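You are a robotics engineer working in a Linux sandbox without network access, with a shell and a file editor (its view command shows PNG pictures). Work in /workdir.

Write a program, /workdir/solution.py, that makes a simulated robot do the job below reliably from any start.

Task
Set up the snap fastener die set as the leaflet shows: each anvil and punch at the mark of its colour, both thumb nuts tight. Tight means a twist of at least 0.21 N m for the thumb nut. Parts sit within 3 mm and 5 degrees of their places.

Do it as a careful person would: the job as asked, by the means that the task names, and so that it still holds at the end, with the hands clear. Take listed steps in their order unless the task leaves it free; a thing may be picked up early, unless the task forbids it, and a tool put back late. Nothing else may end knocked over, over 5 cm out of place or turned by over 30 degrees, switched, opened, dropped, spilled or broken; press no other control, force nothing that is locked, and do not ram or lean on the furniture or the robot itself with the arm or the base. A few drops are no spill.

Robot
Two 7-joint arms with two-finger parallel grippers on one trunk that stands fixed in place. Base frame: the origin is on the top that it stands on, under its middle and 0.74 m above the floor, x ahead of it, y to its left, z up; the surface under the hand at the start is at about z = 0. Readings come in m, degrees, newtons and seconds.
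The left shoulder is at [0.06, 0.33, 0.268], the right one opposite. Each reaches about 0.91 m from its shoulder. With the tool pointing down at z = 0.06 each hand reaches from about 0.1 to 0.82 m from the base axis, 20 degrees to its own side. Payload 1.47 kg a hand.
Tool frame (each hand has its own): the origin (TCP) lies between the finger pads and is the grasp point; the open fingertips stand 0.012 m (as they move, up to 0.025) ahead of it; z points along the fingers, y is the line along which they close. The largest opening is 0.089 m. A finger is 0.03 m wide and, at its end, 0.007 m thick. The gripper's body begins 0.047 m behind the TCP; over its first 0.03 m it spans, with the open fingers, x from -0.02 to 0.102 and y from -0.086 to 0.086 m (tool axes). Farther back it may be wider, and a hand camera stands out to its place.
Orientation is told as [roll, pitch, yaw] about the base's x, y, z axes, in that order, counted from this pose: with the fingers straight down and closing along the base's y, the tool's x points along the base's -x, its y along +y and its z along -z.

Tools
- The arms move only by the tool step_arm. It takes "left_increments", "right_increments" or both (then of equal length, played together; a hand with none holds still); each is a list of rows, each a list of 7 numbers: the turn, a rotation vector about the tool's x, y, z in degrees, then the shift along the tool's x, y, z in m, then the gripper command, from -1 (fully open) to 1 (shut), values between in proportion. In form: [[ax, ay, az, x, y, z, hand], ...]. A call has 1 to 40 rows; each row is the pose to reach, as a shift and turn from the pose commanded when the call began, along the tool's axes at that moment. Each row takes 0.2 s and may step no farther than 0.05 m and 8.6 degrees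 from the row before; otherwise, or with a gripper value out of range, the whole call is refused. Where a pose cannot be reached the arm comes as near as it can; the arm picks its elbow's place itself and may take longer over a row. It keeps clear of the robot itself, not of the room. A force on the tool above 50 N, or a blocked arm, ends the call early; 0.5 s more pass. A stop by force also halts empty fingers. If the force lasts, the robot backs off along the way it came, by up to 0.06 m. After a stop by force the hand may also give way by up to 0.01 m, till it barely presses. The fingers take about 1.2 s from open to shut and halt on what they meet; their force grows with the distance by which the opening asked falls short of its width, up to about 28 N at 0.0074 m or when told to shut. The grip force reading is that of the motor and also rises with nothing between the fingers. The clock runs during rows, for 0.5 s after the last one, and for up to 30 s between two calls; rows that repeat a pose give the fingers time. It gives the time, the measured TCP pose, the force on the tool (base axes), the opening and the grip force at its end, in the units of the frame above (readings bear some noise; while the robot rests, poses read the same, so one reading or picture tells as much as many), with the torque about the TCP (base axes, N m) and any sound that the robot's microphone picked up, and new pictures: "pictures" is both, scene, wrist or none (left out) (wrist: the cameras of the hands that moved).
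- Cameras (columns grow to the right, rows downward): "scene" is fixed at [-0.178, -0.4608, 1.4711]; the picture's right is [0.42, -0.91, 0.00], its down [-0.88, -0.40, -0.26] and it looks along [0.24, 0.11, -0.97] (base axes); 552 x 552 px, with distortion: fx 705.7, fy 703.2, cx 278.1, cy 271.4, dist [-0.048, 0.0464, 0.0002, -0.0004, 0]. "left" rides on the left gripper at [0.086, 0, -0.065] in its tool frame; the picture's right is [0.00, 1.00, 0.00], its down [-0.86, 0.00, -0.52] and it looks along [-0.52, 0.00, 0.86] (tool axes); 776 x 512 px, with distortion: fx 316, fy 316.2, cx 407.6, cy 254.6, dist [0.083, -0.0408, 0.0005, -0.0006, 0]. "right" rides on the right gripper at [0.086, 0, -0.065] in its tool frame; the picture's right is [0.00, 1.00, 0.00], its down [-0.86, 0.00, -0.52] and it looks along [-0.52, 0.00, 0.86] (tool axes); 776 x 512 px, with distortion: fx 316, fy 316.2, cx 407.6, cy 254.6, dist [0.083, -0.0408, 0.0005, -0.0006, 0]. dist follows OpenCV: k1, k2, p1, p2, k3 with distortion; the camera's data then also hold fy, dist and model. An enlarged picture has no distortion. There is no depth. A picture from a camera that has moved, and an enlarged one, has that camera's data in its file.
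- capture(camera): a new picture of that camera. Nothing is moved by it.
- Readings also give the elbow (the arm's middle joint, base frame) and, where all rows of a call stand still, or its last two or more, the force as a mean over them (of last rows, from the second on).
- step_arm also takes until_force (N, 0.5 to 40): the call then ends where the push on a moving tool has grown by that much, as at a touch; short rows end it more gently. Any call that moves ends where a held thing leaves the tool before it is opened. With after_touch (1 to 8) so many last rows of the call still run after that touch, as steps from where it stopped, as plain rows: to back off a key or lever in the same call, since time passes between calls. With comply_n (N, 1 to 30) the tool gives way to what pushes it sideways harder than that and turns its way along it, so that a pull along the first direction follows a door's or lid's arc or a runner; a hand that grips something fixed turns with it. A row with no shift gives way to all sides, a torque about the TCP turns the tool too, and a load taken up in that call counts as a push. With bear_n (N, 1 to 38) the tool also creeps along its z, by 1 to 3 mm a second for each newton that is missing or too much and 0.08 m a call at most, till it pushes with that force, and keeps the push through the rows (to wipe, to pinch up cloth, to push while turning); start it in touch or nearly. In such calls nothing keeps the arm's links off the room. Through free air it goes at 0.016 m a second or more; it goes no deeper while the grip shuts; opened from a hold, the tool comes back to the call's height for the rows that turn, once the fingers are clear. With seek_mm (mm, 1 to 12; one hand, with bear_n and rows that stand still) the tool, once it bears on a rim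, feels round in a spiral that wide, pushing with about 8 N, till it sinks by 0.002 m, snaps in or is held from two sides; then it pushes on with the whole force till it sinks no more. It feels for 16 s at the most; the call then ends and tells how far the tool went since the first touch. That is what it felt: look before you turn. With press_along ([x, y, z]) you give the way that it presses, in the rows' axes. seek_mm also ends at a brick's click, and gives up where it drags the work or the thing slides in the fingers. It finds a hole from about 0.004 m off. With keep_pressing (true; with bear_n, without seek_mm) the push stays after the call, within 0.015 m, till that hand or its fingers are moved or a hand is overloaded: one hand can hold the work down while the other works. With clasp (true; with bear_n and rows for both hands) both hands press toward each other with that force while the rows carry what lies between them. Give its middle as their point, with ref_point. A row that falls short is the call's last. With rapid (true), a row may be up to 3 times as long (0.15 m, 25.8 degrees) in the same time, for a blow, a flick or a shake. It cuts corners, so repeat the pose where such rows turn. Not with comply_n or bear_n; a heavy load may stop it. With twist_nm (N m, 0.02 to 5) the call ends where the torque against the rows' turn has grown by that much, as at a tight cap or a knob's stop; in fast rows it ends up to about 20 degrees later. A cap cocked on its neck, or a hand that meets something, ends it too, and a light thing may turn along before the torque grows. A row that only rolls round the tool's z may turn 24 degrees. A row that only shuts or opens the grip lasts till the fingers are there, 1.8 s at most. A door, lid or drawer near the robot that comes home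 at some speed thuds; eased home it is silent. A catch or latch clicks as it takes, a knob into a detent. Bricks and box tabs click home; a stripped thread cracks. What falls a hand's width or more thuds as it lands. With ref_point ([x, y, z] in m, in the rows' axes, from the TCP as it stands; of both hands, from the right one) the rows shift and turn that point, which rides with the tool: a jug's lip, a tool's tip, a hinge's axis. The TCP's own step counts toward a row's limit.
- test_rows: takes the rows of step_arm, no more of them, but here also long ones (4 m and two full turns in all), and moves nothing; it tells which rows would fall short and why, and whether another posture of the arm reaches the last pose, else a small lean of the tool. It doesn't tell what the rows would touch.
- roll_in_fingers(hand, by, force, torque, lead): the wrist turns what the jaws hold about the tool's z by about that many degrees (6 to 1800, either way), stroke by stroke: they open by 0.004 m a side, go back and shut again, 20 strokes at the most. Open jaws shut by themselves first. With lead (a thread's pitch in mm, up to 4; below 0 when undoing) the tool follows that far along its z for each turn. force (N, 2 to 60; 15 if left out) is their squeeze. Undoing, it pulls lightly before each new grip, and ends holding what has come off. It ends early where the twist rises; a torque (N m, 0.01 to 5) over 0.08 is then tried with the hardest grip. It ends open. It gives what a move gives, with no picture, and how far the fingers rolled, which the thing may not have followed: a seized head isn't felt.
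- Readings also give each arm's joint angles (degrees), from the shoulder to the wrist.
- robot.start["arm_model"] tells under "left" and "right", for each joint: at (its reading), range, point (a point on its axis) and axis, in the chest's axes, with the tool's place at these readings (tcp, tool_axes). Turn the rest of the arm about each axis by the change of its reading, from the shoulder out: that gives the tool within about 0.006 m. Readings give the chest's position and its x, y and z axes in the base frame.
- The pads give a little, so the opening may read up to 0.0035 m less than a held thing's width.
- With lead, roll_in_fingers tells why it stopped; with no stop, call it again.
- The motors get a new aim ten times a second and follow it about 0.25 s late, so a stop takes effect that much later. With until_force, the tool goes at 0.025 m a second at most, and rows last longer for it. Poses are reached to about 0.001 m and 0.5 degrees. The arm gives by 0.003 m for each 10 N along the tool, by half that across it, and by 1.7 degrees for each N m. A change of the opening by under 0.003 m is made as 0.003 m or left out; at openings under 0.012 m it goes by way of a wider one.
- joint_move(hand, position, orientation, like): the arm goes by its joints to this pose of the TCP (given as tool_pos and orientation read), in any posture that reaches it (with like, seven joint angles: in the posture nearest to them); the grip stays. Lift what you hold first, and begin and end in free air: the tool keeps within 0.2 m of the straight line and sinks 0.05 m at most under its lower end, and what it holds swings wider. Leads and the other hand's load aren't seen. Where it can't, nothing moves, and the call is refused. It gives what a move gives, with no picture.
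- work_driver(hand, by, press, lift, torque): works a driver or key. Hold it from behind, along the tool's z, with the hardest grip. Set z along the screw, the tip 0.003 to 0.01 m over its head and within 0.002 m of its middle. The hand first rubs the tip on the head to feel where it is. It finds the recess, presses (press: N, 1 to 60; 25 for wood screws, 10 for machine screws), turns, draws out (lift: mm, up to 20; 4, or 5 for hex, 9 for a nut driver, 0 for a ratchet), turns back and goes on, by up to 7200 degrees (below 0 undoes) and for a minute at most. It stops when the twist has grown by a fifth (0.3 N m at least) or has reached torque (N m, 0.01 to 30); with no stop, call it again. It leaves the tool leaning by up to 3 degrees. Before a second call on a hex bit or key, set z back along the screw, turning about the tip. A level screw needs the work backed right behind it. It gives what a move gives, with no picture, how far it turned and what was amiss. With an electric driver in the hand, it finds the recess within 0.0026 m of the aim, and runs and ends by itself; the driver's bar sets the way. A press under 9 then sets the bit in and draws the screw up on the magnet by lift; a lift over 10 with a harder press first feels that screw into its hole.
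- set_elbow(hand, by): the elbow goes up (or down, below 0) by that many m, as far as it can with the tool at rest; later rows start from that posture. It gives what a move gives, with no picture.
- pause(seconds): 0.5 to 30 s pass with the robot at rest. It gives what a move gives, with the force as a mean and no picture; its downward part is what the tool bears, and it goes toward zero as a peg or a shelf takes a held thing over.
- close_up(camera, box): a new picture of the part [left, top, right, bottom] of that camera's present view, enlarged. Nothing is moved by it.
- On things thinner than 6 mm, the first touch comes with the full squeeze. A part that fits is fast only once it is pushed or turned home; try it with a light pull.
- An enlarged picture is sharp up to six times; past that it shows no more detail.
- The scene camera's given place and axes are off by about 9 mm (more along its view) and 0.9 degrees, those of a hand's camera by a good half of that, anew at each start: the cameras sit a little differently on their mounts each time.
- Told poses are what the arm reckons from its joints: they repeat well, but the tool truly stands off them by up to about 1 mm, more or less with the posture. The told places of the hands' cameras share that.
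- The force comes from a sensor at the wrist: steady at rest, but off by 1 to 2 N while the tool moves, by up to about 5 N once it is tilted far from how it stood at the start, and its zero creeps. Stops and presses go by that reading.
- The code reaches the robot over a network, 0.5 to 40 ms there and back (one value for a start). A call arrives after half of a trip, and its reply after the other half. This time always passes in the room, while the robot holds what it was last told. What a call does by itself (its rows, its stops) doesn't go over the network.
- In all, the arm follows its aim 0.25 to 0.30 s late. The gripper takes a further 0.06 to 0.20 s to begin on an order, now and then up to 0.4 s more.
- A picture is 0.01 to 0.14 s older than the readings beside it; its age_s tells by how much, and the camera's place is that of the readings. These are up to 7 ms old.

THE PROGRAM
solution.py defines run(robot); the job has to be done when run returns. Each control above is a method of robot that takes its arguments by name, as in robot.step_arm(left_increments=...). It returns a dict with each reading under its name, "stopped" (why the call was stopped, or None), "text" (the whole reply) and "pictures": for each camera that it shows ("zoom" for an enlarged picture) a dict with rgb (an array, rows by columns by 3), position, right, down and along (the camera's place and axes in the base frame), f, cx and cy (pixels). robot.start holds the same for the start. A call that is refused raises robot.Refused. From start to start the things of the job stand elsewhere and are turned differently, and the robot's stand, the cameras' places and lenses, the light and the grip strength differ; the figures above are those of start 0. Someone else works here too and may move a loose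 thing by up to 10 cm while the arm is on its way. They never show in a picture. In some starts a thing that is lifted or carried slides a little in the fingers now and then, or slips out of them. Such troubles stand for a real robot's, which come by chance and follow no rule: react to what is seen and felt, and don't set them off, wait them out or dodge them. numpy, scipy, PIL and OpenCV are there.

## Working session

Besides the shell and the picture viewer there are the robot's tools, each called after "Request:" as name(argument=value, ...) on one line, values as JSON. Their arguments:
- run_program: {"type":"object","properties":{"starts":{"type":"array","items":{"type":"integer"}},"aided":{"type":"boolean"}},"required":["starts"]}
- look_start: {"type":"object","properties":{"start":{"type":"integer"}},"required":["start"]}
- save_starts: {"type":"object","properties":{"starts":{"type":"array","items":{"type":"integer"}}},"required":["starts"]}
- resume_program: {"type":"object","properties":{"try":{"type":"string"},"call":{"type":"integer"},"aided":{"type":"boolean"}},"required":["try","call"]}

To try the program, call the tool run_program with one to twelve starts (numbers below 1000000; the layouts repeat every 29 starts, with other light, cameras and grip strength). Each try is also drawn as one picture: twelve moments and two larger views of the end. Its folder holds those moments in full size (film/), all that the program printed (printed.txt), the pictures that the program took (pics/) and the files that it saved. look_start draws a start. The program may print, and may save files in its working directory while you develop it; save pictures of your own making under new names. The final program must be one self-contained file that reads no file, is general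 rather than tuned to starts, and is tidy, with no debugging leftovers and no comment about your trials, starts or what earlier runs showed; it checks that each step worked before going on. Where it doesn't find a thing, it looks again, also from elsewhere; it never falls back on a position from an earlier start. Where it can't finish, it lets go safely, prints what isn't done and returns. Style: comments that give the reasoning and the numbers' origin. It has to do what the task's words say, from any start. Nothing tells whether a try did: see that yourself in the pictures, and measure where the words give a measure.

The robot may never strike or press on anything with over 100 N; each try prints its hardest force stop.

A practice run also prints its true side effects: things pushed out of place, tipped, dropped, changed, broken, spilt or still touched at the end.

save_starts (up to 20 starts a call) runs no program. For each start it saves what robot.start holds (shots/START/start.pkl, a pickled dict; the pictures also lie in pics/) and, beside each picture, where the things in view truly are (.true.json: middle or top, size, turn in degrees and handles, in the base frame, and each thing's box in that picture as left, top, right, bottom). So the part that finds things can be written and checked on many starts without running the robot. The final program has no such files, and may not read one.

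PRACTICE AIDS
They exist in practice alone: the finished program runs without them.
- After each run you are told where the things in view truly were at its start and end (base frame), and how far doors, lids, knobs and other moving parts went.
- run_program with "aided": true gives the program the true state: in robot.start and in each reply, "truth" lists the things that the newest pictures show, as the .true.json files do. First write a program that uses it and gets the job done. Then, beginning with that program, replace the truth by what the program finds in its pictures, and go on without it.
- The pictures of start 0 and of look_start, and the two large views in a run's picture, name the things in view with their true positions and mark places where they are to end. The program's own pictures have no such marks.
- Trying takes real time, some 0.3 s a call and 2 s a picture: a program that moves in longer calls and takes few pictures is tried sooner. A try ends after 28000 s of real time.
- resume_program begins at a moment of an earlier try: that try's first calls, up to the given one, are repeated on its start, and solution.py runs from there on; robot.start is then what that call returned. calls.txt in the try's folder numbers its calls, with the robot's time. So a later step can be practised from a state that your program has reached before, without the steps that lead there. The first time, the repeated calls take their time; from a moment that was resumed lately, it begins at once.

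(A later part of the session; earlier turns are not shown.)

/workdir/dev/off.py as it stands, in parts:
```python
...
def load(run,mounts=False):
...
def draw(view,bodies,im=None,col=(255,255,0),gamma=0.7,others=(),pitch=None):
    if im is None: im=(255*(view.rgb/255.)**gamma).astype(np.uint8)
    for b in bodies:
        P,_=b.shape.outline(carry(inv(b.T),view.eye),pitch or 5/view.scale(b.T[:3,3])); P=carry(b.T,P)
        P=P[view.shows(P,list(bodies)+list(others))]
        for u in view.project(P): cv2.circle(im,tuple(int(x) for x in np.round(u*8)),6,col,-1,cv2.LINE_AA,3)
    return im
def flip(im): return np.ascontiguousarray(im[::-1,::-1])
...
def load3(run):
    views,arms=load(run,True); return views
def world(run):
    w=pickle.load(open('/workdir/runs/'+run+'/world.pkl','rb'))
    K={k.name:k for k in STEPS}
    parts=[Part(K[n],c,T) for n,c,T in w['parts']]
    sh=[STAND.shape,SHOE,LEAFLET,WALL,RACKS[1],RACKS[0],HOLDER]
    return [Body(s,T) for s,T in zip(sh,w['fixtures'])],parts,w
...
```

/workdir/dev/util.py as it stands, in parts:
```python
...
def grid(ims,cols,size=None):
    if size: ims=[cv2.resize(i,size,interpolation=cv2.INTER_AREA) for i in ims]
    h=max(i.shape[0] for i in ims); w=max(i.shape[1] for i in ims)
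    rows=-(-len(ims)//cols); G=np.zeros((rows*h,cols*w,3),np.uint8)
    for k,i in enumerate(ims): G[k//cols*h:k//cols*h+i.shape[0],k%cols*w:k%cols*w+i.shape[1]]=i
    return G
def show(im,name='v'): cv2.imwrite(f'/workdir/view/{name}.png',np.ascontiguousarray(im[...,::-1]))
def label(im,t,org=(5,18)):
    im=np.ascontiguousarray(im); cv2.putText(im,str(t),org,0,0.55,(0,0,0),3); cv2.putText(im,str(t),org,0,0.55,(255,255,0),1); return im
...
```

```bash
cd /workdir && cat src/e_view.py src/f_shoe.py src/g_find.py
```

```text
# ---------------------------------------------------------------------------------------------
# Seeing: a picture from a hand camera, and the fit of a shape's edges to pictures.
# ---------------------------------------------------------------------------------------------

# Hue from, hue to (degrees) and least saturation, once the table's colour is taken for white.
COLOURS = {'red': (-20, 9, 0.33), 'orange': (12, 29, 0.55), 'wood': (24, 38, 0.22),
           'yellow': (36, 58, 0.42), 'green': (120, 170, 0.3), 'blue': (215, 245, 0.38)}


class View:
    """A picture, with the robot as it stood for it."""

    def __init__(self, picture, arm):
        self.arm, self.rgb = arm, picture['rgb']
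        axes = np.c_[picture['right'], picture['down'], picture['along']]
        self.told = pose(picture['position'], Rotation.from_matrix(axes).as_matrix())
        self.focus = np.array([picture['f'], picture.get('fy', picture['f'])])
        self.centre = np.array([picture['cx'], picture['cy']])
        self.lens = np.array(picture.get('dist', np.zeros(5)), float)
        self.size = np.array(self.rgb.shape[1::-1])
        self.tool = arm.T
        self.hands = [Body(hand_shape(round(a.opening / MM), a is not arm), a.T)
                      for a in (arm, arm.other)]
        self.links = [Balls(a.chain.forward(a.q)[1][0], a.chain.radii) for a in (arm, arm.other)]

    @property
    def T(self):
        return self.told @ self.arm.mount

    @property
    def eye(self):
        return self.T[:3, 3]

    def project(self, points):
        """Pixels of points. What lies outside the lens's field lands far off the picture."""
        local = carry(inv(self.T), points)
        xy = local[..., :2] / np.maximum(local[..., 2:], 1e-4)
        x, y, r2 = xy[..., 0], xy[..., 1], np.minimum(np.sum(xy * xy, -1), 2.5)
        k1, k2, p1, p2, k3 = self.lens
        gain = 1 + r2 * (k1 + r2 * (k2 + r2 * k3))
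        bent = np.stack([x * (gain + 2 * p1 * y + 2 * p2 * x) + p2 * r2,
                         y * (gain + 2 * p2 * x + 2 * p1 * y) + p1 * r2], -1)
        return np.clip(np.where(r2[..., None] < 2.5, bent, xy) * self.focus + self.centre, -1e4, 1e4)

    def rays(self, pixels):
        xy = (np.reshape(pixels, (-1, 1, 2)) - self.centre) / self.focus
        xy = cv2.undistortPoints(xy, np.eye(3), self.lens)[:, 0]
        return unit(np.c_[xy, np.ones(len(xy))] @ self.T[:3, :3].T)

    def at_height(self, pixels, z):
        """Where the rays of these pixels meet a level plane."""
        rays = self.rays(pixels)
        return self.eye + rays * ((z - self.eye[2]) / np.minimum(rays[:, 2:], -0.05))

    def scale(self, point):
        """Pixels to the metre at a point."""
        return self.focus[0] / max(carry(inv(self.T), point)[2], 0.02)

    def shows(self, points, bodies=(), border=3):
        pixels = self.project(points)
        shown = np.all((pixels > border) & (pixels < self.size - 1 - border), -1)
        for body in [*self.hands, *self.links, *bodies]:
            shown[shown] = ~body.hides(points[shown], self.eye)
        return shown

    def tone(self):
        """The picture on a scale of ratios, so that an edge counts alike in light and shade."""
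        return cv2.GaussianBlur(np.log(self.rgb.astype(np.float32) + 25), (0, 0), 1.0)

    def masks(self):
        """Where the picture has each colour."""
        balanced = cv2.GaussianBlur(self.rgb.astype(np.float32), (0, 0), 0.7) / self.arm.white
        hue, saturation, value = cv2.split(cv2.cvtColor(balanced, cv2.COLOR_RGB2HSV))
        lit = value > 0.12
        masks = {name: ((hue - low) % 360 < high - low) & (saturation > least) & lit
                 for name, (low, high, least) in COLOURS.items()}
        masks['wood'] &= ~masks['orange'] & ~masks['yellow']
        masks['white'] = (value > 0.42) & (saturation < 0.25)

        def shade(width):
            """Brightness against what is left when dark spots under this width are wiped out."""
            size = int(width * self.focus[0] / max(self.eye[2], 0.1)) | 1
            return value / (cv2.morphologyEx(value, cv2.MORPH_CLOSE, np.ones((size, size))) + 1e-3)

        # In glare a black part is as light as a shadow, but a shadow keeps the table's warm tint.
        cool = balanced[..., 2] > 1.05 * balanced[..., 0]
        masks['black'] = (shade(0.06) < np.where(cool, 0.58, 0.3)) & ((saturation < 0.38) | ~lit)
        masks['hole'] = shade(0.02) < 0.75
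        return {name: mask.astype(np.uint8) for name, mask in masks.items()}

    def blobs(self, colour, z):
        """The patches of a colour, each as its pixels laid on the level plane at height z, and
        with its area as seen face on."""
        _, labels, stats, _ = cv2.connectedComponentsWithStats(self.masks[colour])
        for label, (left, top, width, height, count) in enumerate(stats):
            if label and count > 4:
                inside = np.argwhere(labels[top:top + height, left:left + width] == label)
                points = self.at_height(inside[::1 + count // 400, ::-1] + (left, top), z)
                way = carry(inv(self.T), points.mean(0))
                yield points, count * (way[2] / self.focus[0]) ** 2 * way[2] / norm(way)

    def has(self, colour, points):
        """Whether the picture has this colour at each point."""
        return sample(self.masks[colour], np.round(self.project(points))[:, None])[:, 0] > 0


def sample(image, pixels):
    grid = pixels.reshape(len(pixels), -1, 2).astype(np.float32)
    values = cv2.remap(image, grid, None, cv2.INTER_LINEAR, borderMode=cv2.BORDER_REPLICATE)
    return values.reshape(pixels.shape[:-1] + image.shape[2:])


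def edges_near(view, body, others, reach):
    """The body's visible edge points, their normals in the picture, and for each the offsets
    (m) and strengths (0 to 1) of the four clearest edges within reach along that normal."""
    scale = view.scale(body.T[:3, 3])
    local, ways = body.shape.outline(carry(inv(body.T), view.eye), max(7 / scale, 1.2 * MM))
    points, ways = carry(body.T, local), ways @ body.T[:3, :3].T
    shown = view.shows(points, [body, *others]) & (points[:, 2] > -2 * MM)
    points, pixels = points[shown], view.project(points[shown])
    if len(points) < 6:
        return None
    tangents = unit(view.project(points + 0.1 * MM * ways[shown]) - pixels)
    normals = tangents[:, ::-1] * (1, -1)
    half = int(max(reach * scale, 2)) + 3
    steps = np.arange(-half, half + 1)
    lines = pixels[:, None] + steps[:, None] * normals[:, None]
    profile = np.mean([sample(view.tone, lines + t * tangents[:, None]) for t in (-3, -1, 1, 3)], 0)
    slope = norm(profile[:, 2:] - profile[:, :-2], axis=-1) / 2
    before, here, after = slope[:, :-2], slope[:, 1:-1], slope[:, 2:]
    # Grain alone gives slopes of up to 0.012 a pixel; a plain edge has 0.05 and more.
    strength = np.clip((here - 0.012) / 0.04, 0, 1) * (here > before) * (here >= after)
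    offsets = steps[2:-2] + (after - before) / np.maximum(4 * here - 2 * before - 2 * after, 1e-6)
    best = np.argsort(-strength - here * (strength > 0), 1)[:, :4]
    return (points, pixels, normals, np.take_along_axis(offsets, best, 1) / scale,
            np.take_along_axis(strength, best, 1))


def fit_edges(body, views, others, sigma, frame=None, reaches=(3 * MM, 1.2 * MM, 0.6 * MM)):
    """Move the body till its edges lie on the pictures' edges.

    sigma tells how far it may turn (degrees) and shift (mm) along the axes of frame. Each edge
    point is drawn to the picture's edges near it, by a pull that narrows step by step, so that
    shadows and neighbours lose their say. Returns the pose and the share of the edge points
    that found an edge."""
    frame = pose(body.T[:3, 3]) if frame is None else frame
    sigma = np.r_[np.radians(sigma[:3]), np.array(sigma[3:]) * MM] + 1e-9
    start, v, share = inv(frame) @ body.T, np.zeros(6), 0.0
    for reach in reaches:
        now, rows = frame @ nudge(v) @ start, []
        probes = [frame @ nudge(v + 1e-5 * d) @ start @ inv(now) for d in np.eye(6)]
        for view in views:
            found = edges_near(view, Body(body.shape, now), others, reach)
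            if found:
                points, pixels, normals, offsets, strengths = found
                moves = view.project(carry(np.array(probes), points)) - pixels
                scale = view.scale(now[:3, 3])
                rows.append((np.sum(moves * normals, -1).T / 1e-5 / scale, offsets, strengths,
                             np.full(len(points), max(0.8 / scale, 0.15 * MM))))
        if not rows:
            return now, 0.0
        J, offsets, strengths, grain = (np.concatenate(column) for column in zip(*rows))
        step = np.zeros(6)
        for width in np.geomspace(0.6 * reach, 0.2 * reach, 8):
            width = np.maximum(width, grain)
            miss = offsets - (J @ step)[:, None]
            pull = strengths * np.exp(-0.5 * (miss / width[:, None]) ** 2)
            # Neighbouring points err together, so five of them count as one.
            pull = pull / (pull.sum(1, keepdims=True) + 0.1) / (5 * width[:, None] ** 2)
            H = J.T @ (J * pull.sum(1, keepdims=True)) + np.diag(sigma ** -2)
            step = np.linalg.solve(H, J.T @ np.sum(pull * offsets, 1) - v / sigma ** 2)
        v += step
        near = np.abs(offsets - (J @ step)[:, None]) < 2 * grain[:, None]
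        share = np.minimum(2.5 * strengths * near, 1).max(1).mean()
    return frame @ nudge(v) @ start, share


# ---------------------------------------------------------------------------------------------
# The shoe is the one thing that is bolted down, so it also serves to calibrate the cameras.
# ---------------------------------------------------------------------------------------------

def spot_shoe(view):
    """The shoe's pose and the colours of its marks in the order of STATIONS, or None."""
    # A mark has 420 square mm; a post may hide a part of it.
    marks = [[(points.mean(0), colour) for points, area in view.blobs(colour, SHOE_HEIGHT)
              if 120 < area / MM ** 2 < 600] for colour in DIE_COLOURS]
    best, best_share = None, 0.6
    for trio in itertools.product(*marks):
        for (a, first), (b, second), (c, third) in itertools.permutations(trio):
            if abs(norm(c - a) - 0.09) < 0.013 and norm((a + c) / 2 - b) < 0.007:
                T = level(b, c - a) @ shift(*-MARKS[1])
                T, share = fit_edges(Body(SHOE, T), [view], [], (1, 1, 3, 8, 8, 12),
                                     reaches=np.array([8, 4, 2, 1, 0.6]) * MM)
                if share > best_share:
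                    best, best_share = (T, [first, second, third]), share
    return best


def calibrate(arm, sightings):
    """Find the camera's true place on the hand from poses of the shoe seen in several views,
    each given in that view's camera frame. Returns the shoe's pose and the worst misfit (m)."""
    first_view, first_seen = sightings[0]
    first = first_view.T @ first_seen
    guess = level((*first[:2, 3], SHOE_HEIGHT), first[:3, 1])

    def misfits(v):
        shoe = guess @ nudge(np.r_[0, 0, v[6:]])
        return np.array([difference(shoe, view.told @ nudge(v[:6]) @ seen) for view, seen in sightings])

    def residuals(v):
        # A sighting is good to 0.1 degrees and 0.3 mm, the told mount to 0.6 degrees and 7 mm.
        return np.r_[(misfits(v) / np.repeat([0.002, 0.3 * MM], 3)).ravel(),
                     v[:6] / np.repeat([0.01, 7 * MM], 3), v[9] / (0.3 * MM)]

    v = least_squares(residuals, np.zeros(10), x_scale=MM).x
    arm.mount = nudge(v[:6])
    return guess @ nudge(np.r_[0, 0, v[6:]]), np.abs(misfits(v)[:, 3:]).max()


# ---------------------------------------------------------------------------------------------
# Finding things in pictures.
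# ---------------------------------------------------------------------------------------------

COARSE = np.array([10, 5, 2.5, 1.2]) * MM       # reaches for a fit that starts from a rough guess
ON_TABLE = (0, 0, 4, 8, 8, 0.3)                 # how freely a thing standing on the table may move


def in_area(points):
    """Whether points lie on the table in front of the robot, within the arms' reach."""
    return (np.abs(points[..., 0] - 0.33) < 0.4) & (np.abs(points[..., 1]) < 0.85)


def find_leaflet(views):
    """The leaflet is the place where a sheet of its size is full of print and its border bare."""
    sheet = carry(LEAFLET_LEAN, [(0, y, z) for y in np.linspace(-0.19, 0.19, 11)
                                 for z in np.linspace(0.025, 0.2, 6)])
    border = [(-0.015, y, 0) for y in np.linspace(-0.2, 0.2, 9)]
    border += [(0.5 * z, y, z) for y in (-0.23, 0.23) for z in (0.02, 0.05, 0.08, 0.11)]
    places = np.array([(x, y, 0) for x in np.arange(0.35, 0.7, 0.01) for y in np.arange(-0.5, 0.5, 0.01)])
    points = places[:, None] + np.r_[sheet, border]
    printed, shown = np.zeros((2,) + points.shape[:2])
    for view in views:
        spread = cv2.morphologyEx(view.tone.mean(2), cv2.MORPH_GRADIENT, np.ones((3, 3)))
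        pixels = view.project(points)
        seen = view.shows(points.reshape(-1, 3)).reshape(points.shape[:2])
        printed += seen * sample(cv2.blur(np.float32(spread > 0.08), (13, 13)), pixels)
        shown += seen
    share = printed / (shown + 0.5)
    score = share[:, :len(sheet)].mean(1) - share[:, len(sheet):].mean(1)
    start = shift(*places[np.argmax(score)])
    T, _ = fit_edges(Body(Shape([box(0, 420, (0, 305))]), start @ LEAFLET_LEAN), views, [],
                     ON_TABLE, start, (0.02, *COARSE))
    return Body(LEAFLET, T) if score.max() > 0.15 else None


def colour_share(body, colour, views, known):
    """The share of the body's visible surface that has the colour it should. On an anvil or a
    punch only the head is coloured, and the steel shank counts as much as the head."""
    local = body.shape.skin[::1 + len(body.shape.skin) // 300]
    steel = (local[:, 2] < body.shape.mid[0, 2] - body.shape.half[0, 2] - MM) & (colour in DIE_COLOURS)
    points = carry(body.T, local)
    shown = np.array([view.shows(points, [body, *known]) for view in views])
    right = np.array([view.has(colour, points) != steel for view in views])
    return right[shown & ~steel].sum() / ((shown & ~steel).sum() + 1) * (
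        right[shown & steel].sum() + 2) / ((shown & steel).sum() + 2)


def best_on_table(shape, colour, guesses, views, known):
    """Of these rough poses of an upright thing, the one that fits best, if it fits well."""
    def rated(T, reaches):
        points = carry(T, shape.skin[::20]) + MM * UP
        best = sorted(views, key=lambda view: -view.shows(points, known).sum() * view.scale(T[:3, 3]))
        T, share = fit_edges(Body(shape, T), best[:3], known, ON_TABLE, reaches=reaches)
        if clearance(known, carry(T, shape.skin[::5])).min() < -5 * MM:
            return 0, T
        return share * min(0.3 + colour_share(Body(shape, T), colour, best[:3], known), 1), T

    tried = []
    for T in guesses:
        if in_area(T[:3, 3]) and not any(norm(T[:3, 3] - other[:3, 3]) < 5 * MM
                                         and abs(T[:3, 1] @ other[:3, 1]) > 0.996 for other in tried):
            tried.append(T)
    fits = sorted((rated(T, COARSE) for T in tried), key=lambda fit: -fit[0])[:3]
    # A fit can catch on a shadow or a neighbour, so the best ones start again from all round.
    fits += [rated(T @ shift(x, y), COARSE[1:]) for _, T in fits
             for x in (-0.015, -0.006, 0, 0.006, 0.015) for y in (-0.008, 0, 0.008)]
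    score, T = max(fits, key=lambda fit: fit[0], default=(0, None))
    log('   on table', colour, round(float(score), 2), len(tried))  # DEV
    return T if score > 0.58 else None


def long_patches(views, colour, z, length, known):
    """Poses on the table along the patches of a colour that are about this long."""
    for view in views:
        for points, _ in view.blobs(colour, z):
            middle, size, degrees = cv2.minAreaRect(np.float32(points[:, :2]))
            if 0.6 < max(size) / length < 1.5 and view.shows(points, known).mean() > 0.7:
                yield shift(*middle) @ turn('z', degrees + 90 * (size[0] > size[1]))


def hole_pairs(views, z, spacing, known):
    """Poses on the table midway between two holes that lie this far apart at height z."""
    for view in views:
        holes = np.reshape([points.mean(0) for points, area in view.blobs('hole', z)
                            if 12 < area / MM ** 2 < 220 and np.ptp(points, axis=0).max() < 0.02], (-1, 3))
        holes = holes[in_area(holes)]
        for a, b in itertools.combinations(holes[view.shows(holes, known)], 2):
            if abs(norm(a - b) - spacing) < 3 * MM:
                yield level((a + b) / 2 * (1, 1, 0), b - a)


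def round_places(views, colour, known):
    """Where a small thing of this colour may be that is none of the known ones, likeliest first.
    The rays through its patches meet there, in the open and not on some surface."""
    rays = [np.reshape([unit(points.mean(0) - view.eye) for points, area in view.blobs(colour, 0.012)
                        if (200 if colour == 'black' else 60) < area / MM ** 2 < 1800], (-1, 3))
            for view in views]
    heights = np.arange(-0.006, 0.13, 0.002)[:, None]
    rated = []
    for view, ray in ((view, ray) for view, some in zip(views, rays) for ray in some if ray[2] < -0.3):
        points = view.eye + ray * (heights - view.eye[2]) / ray[2]
        if not in_area(points[0]):
            continue
        score = -np.abs(heights[:, 0] - 0.012)          # with no other view, it lies on the table
        for other, some in zip(views, rays):
            if norm(other.eye - view.eye) > 0.05:
                miss = norm(np.cross((points - other.eye)[:, None], some), axis=-1).min(1, initial=1)
                score += np.exp(-0.5 * (miss / (4 * MM)) ** 2)
                score -= 0.5 * (other.shows(points, known) & ~other.has(colour, points))
        best = [np.argmax(score)]
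        if score.max() > -0.6 and view.shows(points[best], known) and clearance(known, points[best]) > 4 * MM:
            rated.append((score.max(), points[best[0]]))
    places = []
    for _, point in sorted(rated, key=lambda item: -item[0]):
        if all(norm(point - place) > 0.018 for place in places):
            places.append(point)
    return places


def axes_all_round():
    """Directions about 20 degrees apart, straight up and down among them."""
    return [carry(turn('yz', tilt, heading), UP) for tilt in np.linspace(0, 180, 11)
            for heading in np.linspace(0, 360, int(1 + 17.5 * np.sin(np.radians(tilt))), endpoint=False)]


def refit(part, views, known, free=1.0):
    """Fit a part that is about where it was last seen. Returns its score, from 0 to 1."""
    tilt = 5 if part.kind.is_round else 1
    sigma = free * np.array([tilt, tilt, 0 if part.kind.is_round else 3, 3, 3, 2])
    part.T, share = fit_edges(part, views, known, sigma, part.T @ shift(*part.kind.middle),
                              np.array([4, 2, 1, 0.6]) * MM)
    return share * min(0.4 + colour_share(part, part.colour, views, known), 1)


def gap_to(bodies, body):
    return clearance(bodies, carry(body.T, body.shape.skin)).min()


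def identify(kinds, colour, middle, views, known):
    """The round part, in whatever attitude, whose coloured body is about here; or None."""
    rough = []
    for kind, axis in itertools.product(kinds, axes_all_round()):
        part = Part(kind, colour, along(axis, middle) @ shift(*-kind.middle))
        if (kind.flip is None or axis[2] > -0.01) and carry(part.T, kind.shape.skin)[:, 2].min() > -0.012:
            part.T, share = fit_edges(part, views, known, (8, 8, 0, 2.5, 2.5, 2.5),
                                      along(axis, middle), (4 * MM,))
            rough.append((share, part))
    best = [part for _, part in sorted(rough, key=lambda item: -item[0])[:12]]
    # A pose in which it touches nothing is less likely than one in which it rests on something.
    rated = sorted(((refit(part, views, known) - 0.2 * (gap_to(known, part) > 4 * MM), part)
                    for part in best), key=lambda item: -item[0])
    log('   identify', colour, [(p.kind.name, round(float(s), 2), round(float(angle(p.T[:3, 2], UP)))) for s, p in rated[:6]])  # DEV
    return rated[0][1] if rated and rated[0][0] > 0.5 else None
```

```bash
cd /workdir && cat src/h_bench.py dev/log.py dev/run_see.py dev/off.py dev/util.py dev/t11.py dev/t10.py
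```

```text
# ---------------------------------------------------------------------------------------------
# The bench: what is known of the table, and the looks that keep it up to date.
# ---------------------------------------------------------------------------------------------

HEADINGS = np.arange(-180, 180, 20)


class Bench:
    def __init__(self, robot):
        self.fixtures, self.parts = [STAND, UNSEEN], []
        self.shoe = self.marks = None
        self.arms = [Arm(robot, name, self.obstacles) for name in ('left', 'right')]
        self.arms[0].other, self.arms[1].other = self.arms[::-1]
        self.chance = np.random.default_rng(0)

    def obstacles(self, *but):
        held = [arm.held for arm in self.arms]
        return self.fixtures + [part for part in self.parts if part not in held and part not in but]

    def park(self, arm):
        """Out to its own side and high above the table, where it hides and hinders nothing."""
        place = np.array([0.16, 0.62 * arm.side, 0.33])
        if norm(arm.T[:3, 3] - place) > 0.01:
            arm.travel_to_any([shift(*place) @ turn('z', -yaw * arm.side) @ DOWN for yaw in (120, 150)])

    def use(self, arm):
        """Clear the way for one arm. The two reckon the shoe's place up to 1.5 mm apart."""
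        self.park(arm.other)
        if arm.shoe is not None:
            self.shoe.T = arm.shoe
        return arm

    def arms_for(self, point):
        """Both arms, the one better placed for this point first. Right beside its own base an
        arm is cramped, and a parked one is woken only for a real gain."""
        def cost(arm):
            distance = norm((point - arm.chain.shoulder)[:2])
            return max(distance, 0.6 - 2 * distance) + 0.12 * (arm.T[1, 3] * arm.side > 0.6)

        return sorted(self.arms, key=cost)

    def overview(self, arm, x, y):
        """A whole picture from 0.42 m above a point, the fingers toward the far side if it may be."""
        self.use(arm).travel_to_any([viewpoint(np.array([x, y, 0]), 0.42, 8, h) for h in HEADINGS],
                                    np.abs(HEADINGS))
        return arm.picture()

    def overviews(self, places):
        """Overviews of those places (x, y) that an arm can get above."""
        views = []
        for x, y in places:
            for arm in self.arms_for(np.array([x + 0.15, y, 0])):
                with contextlib.suppress(Trouble):
                    views.append(self.overview(arm, x, y))
                    break
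        return views

    def calibrate(self, arm):
        """Find the shoe, and look at it from all sides to learn where this hand's camera sits."""
        views, found = [], None
        for y in (self.shoe.T[1, 3] if self.shoe else 0, -0.15, 0.15, -0.3, 0.3):
            views.append(self.overview(arm, 0.25, y))
            if found := spot_shoe(views[-1]):
                break
        if not found:
            raise Trouble('the shoe is not to be seen')
        middle, sightings = found[0][:3, 3], []
        aside = np.arange(-45, 46, 15)
        for heading, slant in ((0, 20), (90, 35), (180, 20), (270, 35), (45, 15), (315, 15), (135, 15)):
            with contextlib.suppress(Trouble):
                arm.travel_to_any([viewpoint(middle, 0.3, slant, heading + h) for h in aside], 2 * abs(aside))
                view = arm.picture(cuboid(middle, (0.075, 0.15, 0.01)))
                if found := spot_shoe(view):
                    sightings.append((view, inv(view.T) @ found[0]))
                    self.marks = found[1]
            if len(sightings) >= 4:
                arm.shoe, misfit = calibrate(arm, sightings)
                log(arm.name, 'shoe', arm.shoe[:3, 3], 'misfit', misfit, self.marks)  # DEV
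                if misfit < 1.5 * MM:
                    self.shoe = self.shoe or Body(SHOE, arm.shoe)
                    return views
        raise Trouble(f'the {arm.name} camera could not be calibrated')

    def survey_places(self, scatter=0.0):
        """Places from which the table is seen to 0.6 m either side of the shoe, left side first."""
        places = [(0.42, 0.08), (0.42, 0.33), (0.2, 0.33), (0.2, -0.2), (0.2, -0.42), (0.42, -0.42),
                  (0.42, -0.17)]
        return places + self.chance.uniform(-scatter, scatter, (7, 2)) + (0, self.shoe.T[1, 3])

    def survey(self):
        """Calibrate both cameras and find everything on the table."""
        left, right = self.arms
        with contextlib.suppress(Trouble):
            self.park(right)
        views = self.calibrate(left) + self.overviews(self.survey_places()[:3])
        views += self.calibrate(right) + self.overviews(self.survey_places()[3:])
        while not (leaflet := find_leaflet(views)):
            if len(views) > 25:
                raise Trouble('the leaflet is not to be seen')
            views += self.overviews(self.survey_places(0.08))
        self.fixtures = [STAND, self.shoe, leaflet, Body(WALL, shift(leaflet.T[0, 3]))]
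        for shape in RACKS[::-1]:
            guesses = long_patches(views, 'wood', 0.85 * shape.high[2], 0.15, [leaflet])
            T = best_on_table(shape, 'wood', guesses, views, self.fixtures)
            self.fixtures += [] if T is None else [Body(shape, T)]
        self.find_missing(views)
        for guard in (part for part in self.parts if part.kind is GUARD):
            T, _ = fit_edges(Body(HOLDER, level(guard.T[:3, 3] * (1, 1, 0), guard.T[:3, 1])), views,
                             self.obstacles(), (0, 0, 0.5, 1, 5, 0), guard.T, COARSE[1:])
            self.fixtures.append(Body(HOLDER, T))

    def look_closely(self, middle, points, arm=None):
        """Two enlarged pictures of these points, from directions 45 degrees or more apart."""
        failure = None
        for arm in [arm] if arm else self.arms_for(middle):
            tools = np.array([viewpoint(middle, 0.24 + 0.4 * np.ptp(points, axis=0).max(), slant, heading)
                              for slant in (15, 30, 45) for heading in HEADINGS])
            eyes = carry(tools, [CAMERA])[:, 0]
            screens = [body for body in self.obstacles() if body.distance(middle[None]) > 3 * MM]
            screens.append(Balls(*(array[arm.chain.link < 2] for array in (arm.chain.middles, arm.chain.radii))))
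            targets = points[clearance(screens[:-1], points) > 0]
            costs = np.array([600 * np.any([body.hides(targets, eye) for body in screens], 0).mean()
                              for eye in eyes])
            try:
                self.use(arm).travel_to_any(tools, costs + 60 * (angle(eyes - middle, UP) < 20))
                first = arm.picture(points)
                apart = angle(eyes - middle, first.eye - middle) > 45
                arm.travel_to_any(tools[apart], costs[apart])
                return [first, arm.picture(points)]
            except Trouble as trouble:
                failure = trouble
        raise failure

    def missing(self, colour):
        """The kinds of which a part of this colour is unaccounted for."""
        return [kind for kind in STEPS if colour in kind.colours
                and sum(part.kind is kind and part.colour == colour for part in self.parts)
                < len(kind.seats) // len(kind.colours)]

    def find_bars(self, views):
        known = self.obstacles()
        for kind, colour, guesses in (
                (GUARD, 'yellow', (T @ shift(z=5 * MM) for T in long_patches(views, 'yellow', 0.045, 0.14, known))),
                (PLATE, 'white', hole_pairs(views, 0.014, 0.2, known)),
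                (FENCE, 'white', hole_pairs(views, 0.016, 0.11, known))):
            if kind in self.missing(colour):
                T = best_on_table(kind.shape, colour, guesses, views, self.obstacles())
                if T is not None:
                    close = self.look_closely(carry(T, kind.middle), carry(T, kind.shape.skin[::10]))
                    T = best_on_table(kind.shape, colour, [T], close, self.obstacles())
                self.parts += [] if T is None else [Part(kind, colour, T)]

    def examine(self, colour, place):
        """Look closely at a place where a round part of this colour may be, and note it if so."""
        kinds = [kind for kind in self.missing(colour) if kind.is_round]
        if not kinds or clearance(self.obstacles(), place[None]) < 3 * MM:
            return
        reach = 0.045 if PUNCH in kinds else 0.025
        views = self.look_closely(place, cuboid(place + 0.01 * UP, (reach, reach, 0.02)))
        known = self.obstacles()
        nearer = [p for p in round_places(views, colour, known) if norm(p - place) < 0.03]
        part = identify(kinds, colour, (nearer + [place])[0], views, known)
        log('examine', colour, place, nearer, part)  # DEV
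        self.parts += [part] if part else []

    def find_missing(self, views):
        """Look for the parts that are unaccounted for, where these pictures hint at them."""
        self.find_bars(views)
        colours = ('red', 'green', 'blue', 'yellow', 'orange', 'black')
        hints = {colour: round_places(views, colour, self.obstacles())[:6]
                 for colour in colours if self.missing(colour)}
        # In each round, as many of the likeliest places as parts are lacking, from left to right.
        while due := [(colour, hints[colour].pop(0)) for colour in hints
                      for _ in range(self.lacking(colour)) if hints[colour]]:
            for colour, place in sorted(due, key=lambda hint: hint[1][1], reverse=bool(self.arms[0].T[1, 3] < 0.6)):
                with contextlib.suppress(Trouble):
                    self.examine(colour, place)

    def lacking(self, colour):
        kinds = [kind for kind in self.missing(colour) if kind.is_round]
        return (sum(len(kind.seats) // len(kind.colours) for kind in kinds)
                - sum(part.kind in kinds and part.colour == colour for part in self.parts))

import pickle, time
np.set_printoptions(suppress=True,precision=4,linewidth=220)
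_LOG=open('log.txt','w')
def log(*a):
    print(f'[{time.time()-_T0:4.0f}s #{len(_VIEWS)}]',*a,file=_LOG); _LOG.flush()
_VIEWS=[]; _T0=time.time()
def keep(view,tag,**extra):
    n=len(_VIEWS)
    _VIEWS.append(dict(tag=tag,n=n,hand=view.arm.name,told=view.told,focus=view.focus,centre=view.centre,lens=view.lens,tool=view.tool,opening=view.arm.opening,other=view.arm.other.T,other_opening=view.arm.other.opening,mount=view.arm.mount,q=view.arm.q,links=[(b.middles,b.radii) for b in view.links],white=view.arm.white,sum=int(view.rgb.astype(np.int64).sum()),**extra))
    pickle.dump(_VIEWS,open('views.pkl','wb'))

def run(robot):
    b=Bench(robot); b.survey()
    allt=json.load(open('/workdir/allt.json')) if False else None
    pickle.dump(dict(parts=[(p.kind.name,p.colour,p.T) for p in b.parts],fixtures=[f.T for f in b.fixtures],q=[a.q for a in b.arms],T=[a.T for a in b.arms],marks=b.marks),open('world.pkl','wb'))
    for p in b.parts: log(p,carry(p.T,(p.shape.low+p.shape.high)/2),angle(p.T[:3,2],UP))
import pickle,glob,json,os,time,types,sys
from util import *
_src=''.join(open('/workdir/src/'+f).read() for f in sorted(os.listdir('/workdir/src')) if f.endswith('.py'))
open('/tmp/all.py','w').write(_src)
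def log(*a): print(*a)
exec(compile(_src,'/tmp/all.py','exec'))
np.set_printoptions(suppress=True,precision=2,linewidth=200)
def load(run,mounts=False):
    run=run if run.startswith('/') else '/workdir/runs/'+run
    meta=pickle.load(open(run+'/views.pkl','rb'))
    arms={h:types.SimpleNamespace(name=h,mount=np.eye(4)) for h in('left','right')}
    files=[f for f in sorted(glob.glob(run+'/pics/*.png'),key=lambda f:int(os.path.basename(f).split('_')[0])) if not os.path.basename(f).startswith('000')]
    out=[];k=0
    for m in meta:
        while k<len(files):
            rgb=cv2.imread(files[k])[...,::-1]; k+=1
            if int(rgb.astype(np.int64).sum())==m['sum']: break
        else: print('missing picture',m['n']); break
        v=View.__new__(View); v.arm=arms[m['hand']]; v.rgb=np.ascontiguousarray(rgb); v.size=np.array(rgb.shape[1::-1])
        for a in('told','focus','centre','lens','tool','tag'): setattr(v,a,m[a])
        v.hands=[Body(hand_shape(round(m['opening']*1e3),False),m['tool']),Body(hand_shape(round(m['other_opening']*1e3)),m['other'])]
        v.links=[Balls(*b) for b in m.get('links',[])]
        if m.get('white') is not None: v.arm.white=m['white']
        v.meta=m; v.file=files[k-1]; out.append(v)
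        if mounts: arms[m['hand']].mount=m['mount']
    return out,arms
def draw(view,bodies,im=None,col=(255,255,0),gamma=0.7,others=(),pitch=None):
    if im is None: im=(255*(view.rgb/255.)**gamma).astype(np.uint8)
    for b in bodies:
        P,_=b.shape.outline(carry(inv(b.T),view.eye),pitch or 5/view.scale(b.T[:3,3])); P=carry(b.T,P)
        P=P[view.shows(P,list(bodies)+list(others))]
        for u in view.project(P): cv2.circle(im,tuple(int(x) for x in np.round(u*8)),6,col,-1,cv2.LINE_AA,3)
    return im
def flip(im): return np.ascontiguousarray(im[::-1,::-1])
def rect(view,T,ur,vr,res=0.0001,step=5):
    p=dict(position=view.eye,right=view.T[:3,0],down=view.T[:3,1],along=view.T[:3,2],f=view.focus[0],fy=view.focus[1],cx=view.centre[0],cy=view.centre[1],dist=view.lens,rgb=view.rgb)
    return plane(p,T[:3,3],T[:3,0],T[:3,1],ur,vr,res,step)
def six(T): 
    d=difference(np.eye(4),T); return np.r_[np.degrees(d[:3]),d[3:]*1e3]
def load_cal(run):
    views,arms=load(run); d,out=pickle.load(open('/workdir/dev/cal.pkl','rb')); S,m=out[run]
    for h in arms: arms[h].mount=m[h]
    return views,S
def gam(im,g=0.7): return (255*(im/255.)**g).astype(np.uint8)

def load2(run):
    views,arms=load(run); out=pickle.load(open('/workdir/runs/'+run+'/cal.pkl','rb'))
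    for h in arms: arms[h].mount=out[h][1]
    return views,out['left'][0]
def load3(run):
    views,arms=load(run,True); return views
def world(run):
    w=pickle.load(open('/workdir/runs/'+run+'/world.pkl','rb'))
    K={k.name:k for k in STEPS}
    parts=[Part(K[n],c,T) for n,c,T in w['parts']]
    sh=[STAND.shape,SHOE,LEAFLET,WALL,RACKS[1],RACKS[0],HOLDER]
    return [Body(s,T) for s,T in zip(sh,w['fixtures'])],parts,w
def tint(v,c): 
    im=gam(v.rgb); m=v.masks[c]>0; im[m]=im[m]//2+np.array([0,100,100],np.uint8); return im
import json,glob,pickle,os
import numpy as np, cv2
def loadpic(path):
    path=path[:-4] if path.endswith('.png') else path
    d=json.load(open(path+'.json'))
    p={k:(np.array(v,float) if isinstance(v,list) else v) for k,v in d.items()}
    p['rgb']=cv2.imread(path+'.png')[...,::-1].copy()
    p['name']=os.path.basename(path)
    return p
def proj(p,X):
    X=np.asarray(X,float); d=X-p['position']
    x=d@p['right']; y=d@p['down']; z=d@p['along']
    z=np.where(z<1e-3,np.nan,z)
    x=x/z;y=y/z
    if p.get('dist') is not None:
        k1,k2,p1,p2,k3=p['dist']; r2=x*x+y*y; g=1+k1*r2+k2*r2*r2
        g=np.where(r2>2.6,np.nan,g)
        x,y=x*g+2*p1*x*y+p2*(r2+2*x*x), y*g+p1*(r2+2*y*y)+2*p2*x*y
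    return np.stack([p['f']*x+p['cx'],p.get('fy',p['f'])*y+p['cy']],-1)
def ortho(p,x0,x1,y0,y1,z,res):
    xs=np.arange(x1,x0,-res); ys=np.arange(y1,y0,-res)
    X=np.stack(np.broadcast_arrays(xs[:,None],ys[None,:],z),-1)
    uv=np.nan_to_num(proj(p,X),nan=-100).astype(np.float32)
    return cv2.remap(p['rgb'],uv[...,0],uv[...,1],cv2.INTER_LINEAR)
def grid(ims,cols,size=None):
    if size: ims=[cv2.resize(i,size,interpolation=cv2.INTER_AREA) for i in ims]
    h=max(i.shape[0] for i in ims); w=max(i.shape[1] for i in ims)
    rows=-(-len(ims)//cols); G=np.zeros((rows*h,cols*w,3),np.uint8)
    for k,i in enumerate(ims): G[k//cols*h:k//cols*h+i.shape[0],k%cols*w:k%cols*w+i.shape[1]]=i
    return G
def show(im,name='v'): cv2.imwrite(f'/workdir/view/{name}.png',np.ascontiguousarray(im[...,::-1]))
def label(im,t,org=(5,18)):
    im=np.ascontiguousarray(im); cv2.putText(im,str(t),org,0,0.55,(0,0,0),3); cv2.putText(im,str(t),org,0,0.55,(255,255,0),1); return im
def plane(p,O,U,V,ur,vr,res=0.00025,step=10):
    """rectify on plane O+u*U+v*V; u to the right, v upward; ranges in mm"""
    us=np.arange(ur[0]/1e3,ur[1]/1e3,res); vs=np.arange(vr[1]/1e3,vr[0]/1e3,-res)
    X=np.array(O)+us[None,:,None]*np.array(U)+vs[:,None,None]*np.array(V)
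    uv=np.nan_to_num(proj(p,X),nan=-100).astype(np.float32)
    im=cv2.remap(p['rgb'],uv[...,0],uv[...,1],cv2.INTER_LINEAR)
    im=(255*(im/255.)**0.6).astype(np.uint8); ov=im.copy()
    for u in range(-(-ur[0]//step)*step,ur[1],step):
        x=int(round((u-ur[0])/1e3/res)); cv2.line(ov,(x,0),(x,im.shape[0]),(255,0,0) if u==0 else (0,255,255),1)
    for v in range(-(-vr[0]//step)*step,vr[1],step):
        y=int(round((vr[1]-v)/1e3/res)); cv2.line(ov,(0,y),(im.shape[1],y),(255,0,0) if v==0 else (0,255,255),1)
    im=cv2.addWeighted(im,0.65,ov,0.35,0)
    for u in range(-(-ur[0]//step)*step,ur[1],step):
        if u%(2*step)==0: cv2.putText(im,str(u),(int((u-ur[0])/1e3/res)-8,12),0,0.4,(255,0,0),1)
    for v in range(-(-vr[0]//step)*step,vr[1],step):
        cv2.putText(im,str(v),(0,int((vr[1]-v)/1e3/res)+4),0,0.4,(255,0,0),1)
    return im
from off import *
V=load3('011_start9'); F,P,w=world('011_start9')
sv=[v for v in V[:17] if v.tag=='whole']; t=time.time(); print(six(find_leaflet(sv).T@inv(LEAFLET_LEAN)),six(F[2].T@inv(LEAFLET_LEAN)),time.time()-t)
print(round_places(sv,'black',F+P[:3]))
for i,p in zip(range(17,43,2),P[3:]):
    kinds=[k for k in STEPS if p.colour in k.colours and k.is_round]; known=F+P[:3]
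    pl=[x for x in round_places(V[i:i+2],p.colour,known) if norm(x-p.middle)<0.03]
    t=time.time(); q=identify(kinds,p.colour,pl[0],V[i:i+2],known); print(pl[0]*1e3,q.middle*1e3,round(time.time()-t,1))
ims=[flip(tint(V[i],'black')) for i in(27,28,29,30,13,14)]
show(grid(ims,3,(520,343)))
from off import *
allt=json.load(open('../allt.json'))
for s in (2,3,4,5):
    V,S=load2(f'010_start{s}'); sv=[v for v in V if v.tag=='survey']
    lf=find_leaflet(sv)
    known=[STAND,Body(SHOE,S),lf]; t=time.time()
    T=best_on_table(GUARD.shape,'yellow',[T@shift(z=.005) for T in long_patches(sv,'yellow',0.045,0.14,known)],sv,known); known.append(Body(GUARD.shape,T)); out=[six(inv(S)@T)[2:5]]
    for sh,z,L in((RACKS[1],.035,.15),(RACKS[0],.015,.15),(HOLDER,.018,.1)):
        T=best_on_table(sh,'wood',long_patches(sv,'wood',z,L,known[:3]),sv,known); known.append(Body(sh,T)); out.append(six(inv(S)@T)[2:5])
    for k,z,L in((PLATE,.014,.2),(FENCE,.016,.11)):
        T=best_on_table(k.shape,'white',hole_pairs(sv,z,L,known),sv,known); known.append(Body(k.shape,T)); out.append((T[:3,3]-[t['centre'] for t in allt[str(s)] if t['name']==k.name][0])*1e3)
    print(np.array(out).round(1).tolist(),time.time()-t)
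    for c in('red','green','blue','orange','yellow','black'):
        t=time.time(); P=round_places(sv,c,known)
        print(c,[( (p*1e3).round().astype(int).tolist(),int(min(norm(p-t['centre']) for t in allt[str(s)])*1e3)) for p in P],round(time.time()-t,1))
```

View /workdir/start0/pics/000_scene.png

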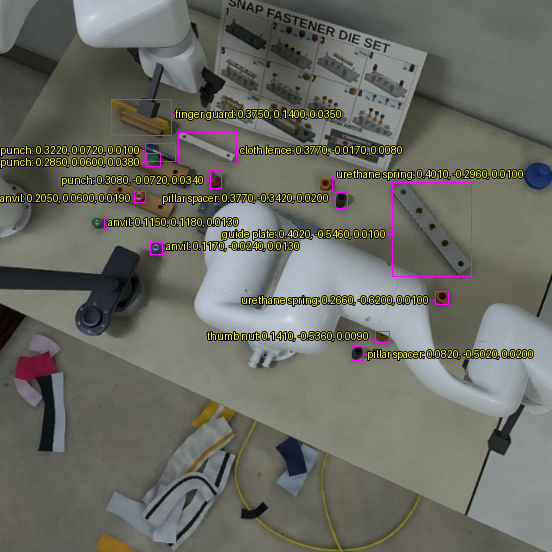

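```bash
cd /workdir/dev && cat > t12.py <<'E'
from off import *
V=load3('011_start9'); F,P,w=world('011_start9')
sv=[v for v in V[:17] if v.tag=='whole']
ims=[label(flip(draw(v,F[1:3]+F[4:]+P)),v.meta['n']) for v in sv]
show(grid(ims[:9],3,(620,409)))
allt=json.load(open('../allt.json'))
for t in allt['9']: print(t)
E
python3 t12.py; cat ../runs/011_start9/log.txt; cat ../runs/011_start9/calls.txt | tail -30
```

```text
{'name': 'anvil', 'centre': [0.139, 0.071, 0.013], 'size': [0.022, 0.022, 0.026], 'yaw': 12.0, 'tilt': 0, 'foot_top_z': [0.0, 0.026], 'box': [670, -94, 709, -57]}
{'name': 'punch', 'centre': [0.425, 0.019, 0.01], 'size': [0.025, 0.025, 0.068], 'yaw': 100.0, 'tilt': 81, 'foot_top_z': [-0.01, 0.029], 'box': [544, 183, 564, 233]}
{'name': 'urethane spring', 'centre': [0.252, -0.381, 0.01], 'size': [0.025, 0.025, 0.02], 'yaw': 64.0, 'tilt': 0, 'foot_top_z': [0.0, 0.02], 'box': [217, 43, 250, 71]}
{'name': 'anvil', 'centre': [0.313, 0.052, 0.013], 'size': [0.022, 0.022, 0.026], 'yaw': -161.0, 'tilt': 0, 'foot_top_z': [0.0, 0.026], 'box': [598, 111, 624, 134]}
{'name': 'punch', 'centre': [0.367, 0.206, 0.01], 'size': [0.025, 0.025, 0.068], 'yaw': 16.0, 'tilt': 81, 'foot_top_z': [-0.008, 0.028], 'box': [683, 161, 742, 183]}
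{'name': 'urethane spring', 'centre': [0.142, -0.409, 0.01], 'size': [0.025, 0.025, 0.02], 'yaw': 176.0, 'tilt': 0, 'foot_top_z': [0.0, 0.02], 'box': [153, -99, 195, -57]}
{'name': 'anvil', 'centre': [0.275, 0.26, 0.011], 'size': [0.022, 0.022, 0.026], 'yaw': 161.0, 'tilt': 90, 'foot_top_z': [-0.002, 0.024], 'box': [784, 79, 815, 105]}
{'name': 'punch', 'centre': [0.335, 0.16, 0.038], 'size': [0.025, 0.025, 0.068], 'yaw': -90.0, 'tilt': 0, 'foot_top_z': [0.004, 0.072], 'box': [704, 138, 745, 164]}
{'name': 'urethane spring', 'centre': [0.547, -0.339, 0.01], 'size': [0.025, 0.025, 0.02], 'yaw': 31.0, 'tilt': 0, 'foot_top_z': [0.0, 0.02], 'box': [304, 267, 322, 286]}
{'name': 'cloth fence', 'centre': [0.47, 0.154, 0.008], 'size': [0.136, 0.016, 0.016], 'yaw': 87.0, 'tilt': 0, 'foot_top_z': [0.0, 0.016], 'box': [590, 226, 695, 247]}
{'name': 'guide plate', 'centre': [0.379, -0.288, 0.01], 'size': [0.232, 0.036, 0.019], 'yaw': -110.0, 'tilt': 0, 'foot_top_z': [0.0, 0.019], 'box': [238, 124, 418, 215]}
{'name': 'pillar spacer', 'centre': [0.184, -0.286, 0.02], 'size': [0.022, 0.022, 0.04], 'yaw': -126.0, 'tilt': 0, 'foot_top_z': [0.0, 0.04], 'box': [290, -44, 324, -5]}
{'name': 'pillar spacer', 'centre': [0.45, -0.08, 0.02], 'size': [0.022, 0.022, 0.04], 'yaw': -47.0, 'tilt': 0, 'foot_top_z': [0.0, 0.04], 'box': [472, 214, 493, 240]}
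{'name': 'finger guard', 'centre': [0.425, 0.24, 0.035], 'size': [0.14, 0.005, 0.06], 'yaw': -90.0, 'tilt': 0, 'foot_top_z': [0.005, 0.065], 'box': [665, 206, 809, 229]}
{'name': 'thumb nut', 'centre': [0.2, -0.428, 0.009], 'size': [0.03, 0.03, 0.017], 'yaw': 111.0, 'tilt': 0, 'foot_top_z': [0.0, 0.017], 'box': [155, -23, 193, 17]}
{'name': 'thumb nut', 'centre': [0.384, -0.462, 0.009], 'size': [0.03, 0.03, 0.017], 'yaw': -146.0, 'tilt': 0, 'foot_top_z': [0.0, 0.017], 'box': [185, 162, 214, 188]}
[  15s #5] left shoe [ 0.2953 -0.1089  0.0194] misfit 0.0006862737527965866 ['green', 'blue', 'red']
[  40s #13] right shoe [ 0.2951 -0.1103  0.0195] misfit 0.000705368593450495 ['green', 'blue', 'red']
[  52s #17]    on table wood 0.87 17
[  54s #17]    on table wood 0.93 10
[  56s #17]    on table wood 0.56 11
[  58s #17]    on table yellow 0.74 3
[  63s #17]    on table white 0.8 23
[  65s #17]    on table white 0.83 17
[  80s #19]    identify yellow [('thumb nut', 0.8, 1), ('thumb nut', 0.79, 1), ('thumb nut', 0.79, 1), ('thumb nut', 0.78, 1), ('thumb nut', 0.78, 1), ('thumb nut', 0.77, 1)]
[  80s #19] examine yellow [ 0.3837 -0.462   0.008 ] [array([ 0.3821, -0.466 ,  0.006 ])] yellow thumb nut
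[  86s #21]    identify yellow [('thumb nut', 0.84, 1), ('thumb nut', 0.83, 1), ('thumb nut', 0.82, 1), ('thumb nut', 0.82, 1), ('thumb nut', 0.82, 1), ('thumb nut', 0.81, 1)]
[  86s #21] examine yellow [ 0.2004 -0.4268  0.012 ] [array([ 0.1996, -0.4281,  0.01  ])] yellow thumb nut
[  92s #23]    identify orange [('urethane spring', 0.75, 0), ('urethane spring', 0.75, 0), ('urethane spring', 0.74, 0), ('urethane spring', 0.74, 0), ('urethane spring', 0.73, 0), ('urethane spring', 0.5, 90)]
[  92s #23] examine orange [ 0.1422 -0.4076  0.01  ] [array([ 0.1415, -0.4096,  0.01  ])] orange urethane spring
[  97s #25]    identify orange [('urethane spring', 0.8, 1), ('urethane spring', 0.79, 0), ('urethane spring', 0.79, 1), ('urethane spring', 0.79, 0), ('urethane spring', 0.79, 0), ('urethane spring', 0.78, 0)]
[  97s #25] examine orange [ 0.2495 -0.3823  0.012 ] [array([ 0.2517, -0.3822,  0.01  ])] orange urethane spring
[ 102s #27]    identify orange [('urethane spring', 0.66, 2), ('urethane spring', 0.65, 1), ('urethane spring', 0.65, 2), ('urethane spring', 0.65, 2), ('urethane spring', 0.49, 34), ('urethane spring', 0.49, 33)]
[ 102s #27] examine orange [ 0.5466 -0.3402  0.008 ] [array([ 0.5465, -0.3389,  0.01  ])] orange urethane spring
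[ 107s #29]    identify black [('pillar spacer', 0.81, 0), ('pillar spacer', 0.8, 0), ('pillar spacer', 0.8, 0), ('pillar spacer', 0.53, 8), ('pillar spacer', 0.52, 7), ('pillar spacer', 0.51, 10)]
[ 107s #29] examine black [ 0.1858 -0.2856  0.004 ] [array([ 0.1843, -0.2859,  0.022 ])] black pillar spacer
[ 113s #31]    identify black [('pillar spacer', 0.52, 1), ('pillar spacer', 0.52, 92), ('pillar spacer', 0.49, 88), ('pillar spacer', 0.47, 39), ('pillar spacer', 0.47, 29), ('pillar spacer', 0.43, 33)]
[ 113s #31] examine black [ 0.4501 -0.0803  0.02  ] [array([ 0.4596, -0.0843,  0.012 ])] black pillar spacer
[ 120s #33]    identify red [('punch', 0.8, 81), ('punch', 0.79, 81), ('punch', 0.65, 79), ('punch', 0.47, 101), ('anvil', 0.37, 41), ('anvil', 0.37, 71)]
[ 120s #33] examine red [0.4499 0.0238 0.014 ] [array([0.4492, 0.024 , 0.014 ])] red punch
[ 128s #35]    identify blue [('anvil', 0.69, 1), ('anvil', 0.67, 1), ('anvil', 0.66, 179), ('anvil', 0.64, 179), ('anvil', 0.63, 2), ('anvil', 0.62, 179)]
[ 128s #35] examine blue [0.3129 0.0521 0.022 ] [array([0.3142, 0.0502, 0.018 ])] blue anvil
[ 140s #37]    identify red [('anvil', 0.95, 0), ('anvil', 0.94, 0), ('anvil', 0.94, 0), ('anvil', 0.94, 0), ('anvil', 0.94, 0), ('anvil', 0.64, 180)]
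[ 140s #37] examine red [0.1404 0.0724 0.004 ] [array([0.1392, 0.0718, 0.016 ])] red anvil
[ 148s #39]    identify green [('punch', 0.98, 2), ('punch', 0.96, 2), ('punch', 0.96, 2), ('punch', 0.96, 2), ('punch', 0.96, 2), ('punch', 0.95, 2)]
[ 148s #39] examine green [0.3351 0.1603 0.062 ] [array([0.3361, 0.1599, 0.064 ])] green punch
[ 156s #41]    identify blue [('punch', 0.79, 80), ('punch', 0.7, 84), ('punch', 0.55, 83), ('punch', 0.48, 77), ('punch', 0.47, 99), ('punch', 0.43, 102)]
[ 156s #41] examine blue [0.3756 0.1839 0.016 ] [array([0.3728, 0.1841, 0.014 ])] blue punch
[ 164s #43]    identify green [('anvil', 0.67, 90), ('anvil', 0.66, 90), ('anvil', 0.63, 90), ('anvil', 0.56, 90), ('anvil', 0.56, 90), ('anvil', 0.54, 90)]
[ 164s #43] examine green [0.2771 0.2665 0.014 ] [array([0.2762, 0.2645, 0.01  ])] green anvil
[ 164s #43] yellow finger guard [0.4243 0.2339 0.0354] 0.0
[ 164s #43] white guide plate [ 0.38   -0.2882  0.0086] 0.0
[ 164s #43] white cloth fence [0.4688 0.1546 0.0077] 0.0
[ 164s #43] yellow thumb nut [ 0.384  -0.4625  0.0077] 0.7354743787127266
[ 164s #43] yellow thumb nut [ 0.2002 -0.428   0.0082] 1.2496374664112684
[ 164s #43] orange urethane spring [ 0.1417 -0.4098  0.0094] 0.31278599622985237
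[ 164s #43] orange urethane spring [ 0.2517 -0.3819  0.0092] 0.5009641537495282
[ 164s #43] orange urethane spring [ 0.5465 -0.3392  0.0097] 1.6103575543531155
[ 164s #43] black pillar spacer [ 0.1847 -0.2861  0.0204] 0.3022308223233588
[ 164s #43] black pillar spacer [ 0.4583 -0.0839  0.0128] 0.8441753230891825
[ 164s #43] red punch [0.4249 0.019  0.0093] 80.91861194850055
[ 164s #43] blue anvil [0.3135 0.0513 0.013 ] 0.5989508627736421
[ 164s #43] red anvil [0.1394 0.0722 0.0134] 0.2215602393828757
[ 164s #43] green punch [0.336  0.1601 0.0378] 1.8267200617771435
[ 164s #43] blue punch [0.3661 0.2082 0.0087] 80.3008847098915
[ 164s #43] green anvil [0.2751 0.2612 0.0104] 89.77730052688119
74 118.8 s joint_move
75 118.8 s close_up
76 122.5 s joint_move
77 122.6 s close_up
78 125.4 s joint_move
79 125.5 s close_up
80 130.0 s joint_move
81 130.0 s close_up
82 132.0 s joint_move
83 132.0 s close_up
84 136.9 s joint_move
85 139.0 s joint_move
86 141.4 s joint_move
87 143.5 s joint_move
88 143.5 s close_up
89 145.3 s joint_move
90 146.9 s joint_move
91 146.9 s close_up
92 150.8 s joint_move
93 150.9 s close_up
94 153.3 s joint_move
95 153.4 s close_up
96 159.6 s joint_move
97 159.7 s close_up
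98 162.9 s joint_move
99 162.9 s close_up
100 168.7 s joint_move
101 168.8 s close_up
102 170.7 s joint_move
103 170.7 s close_up
```

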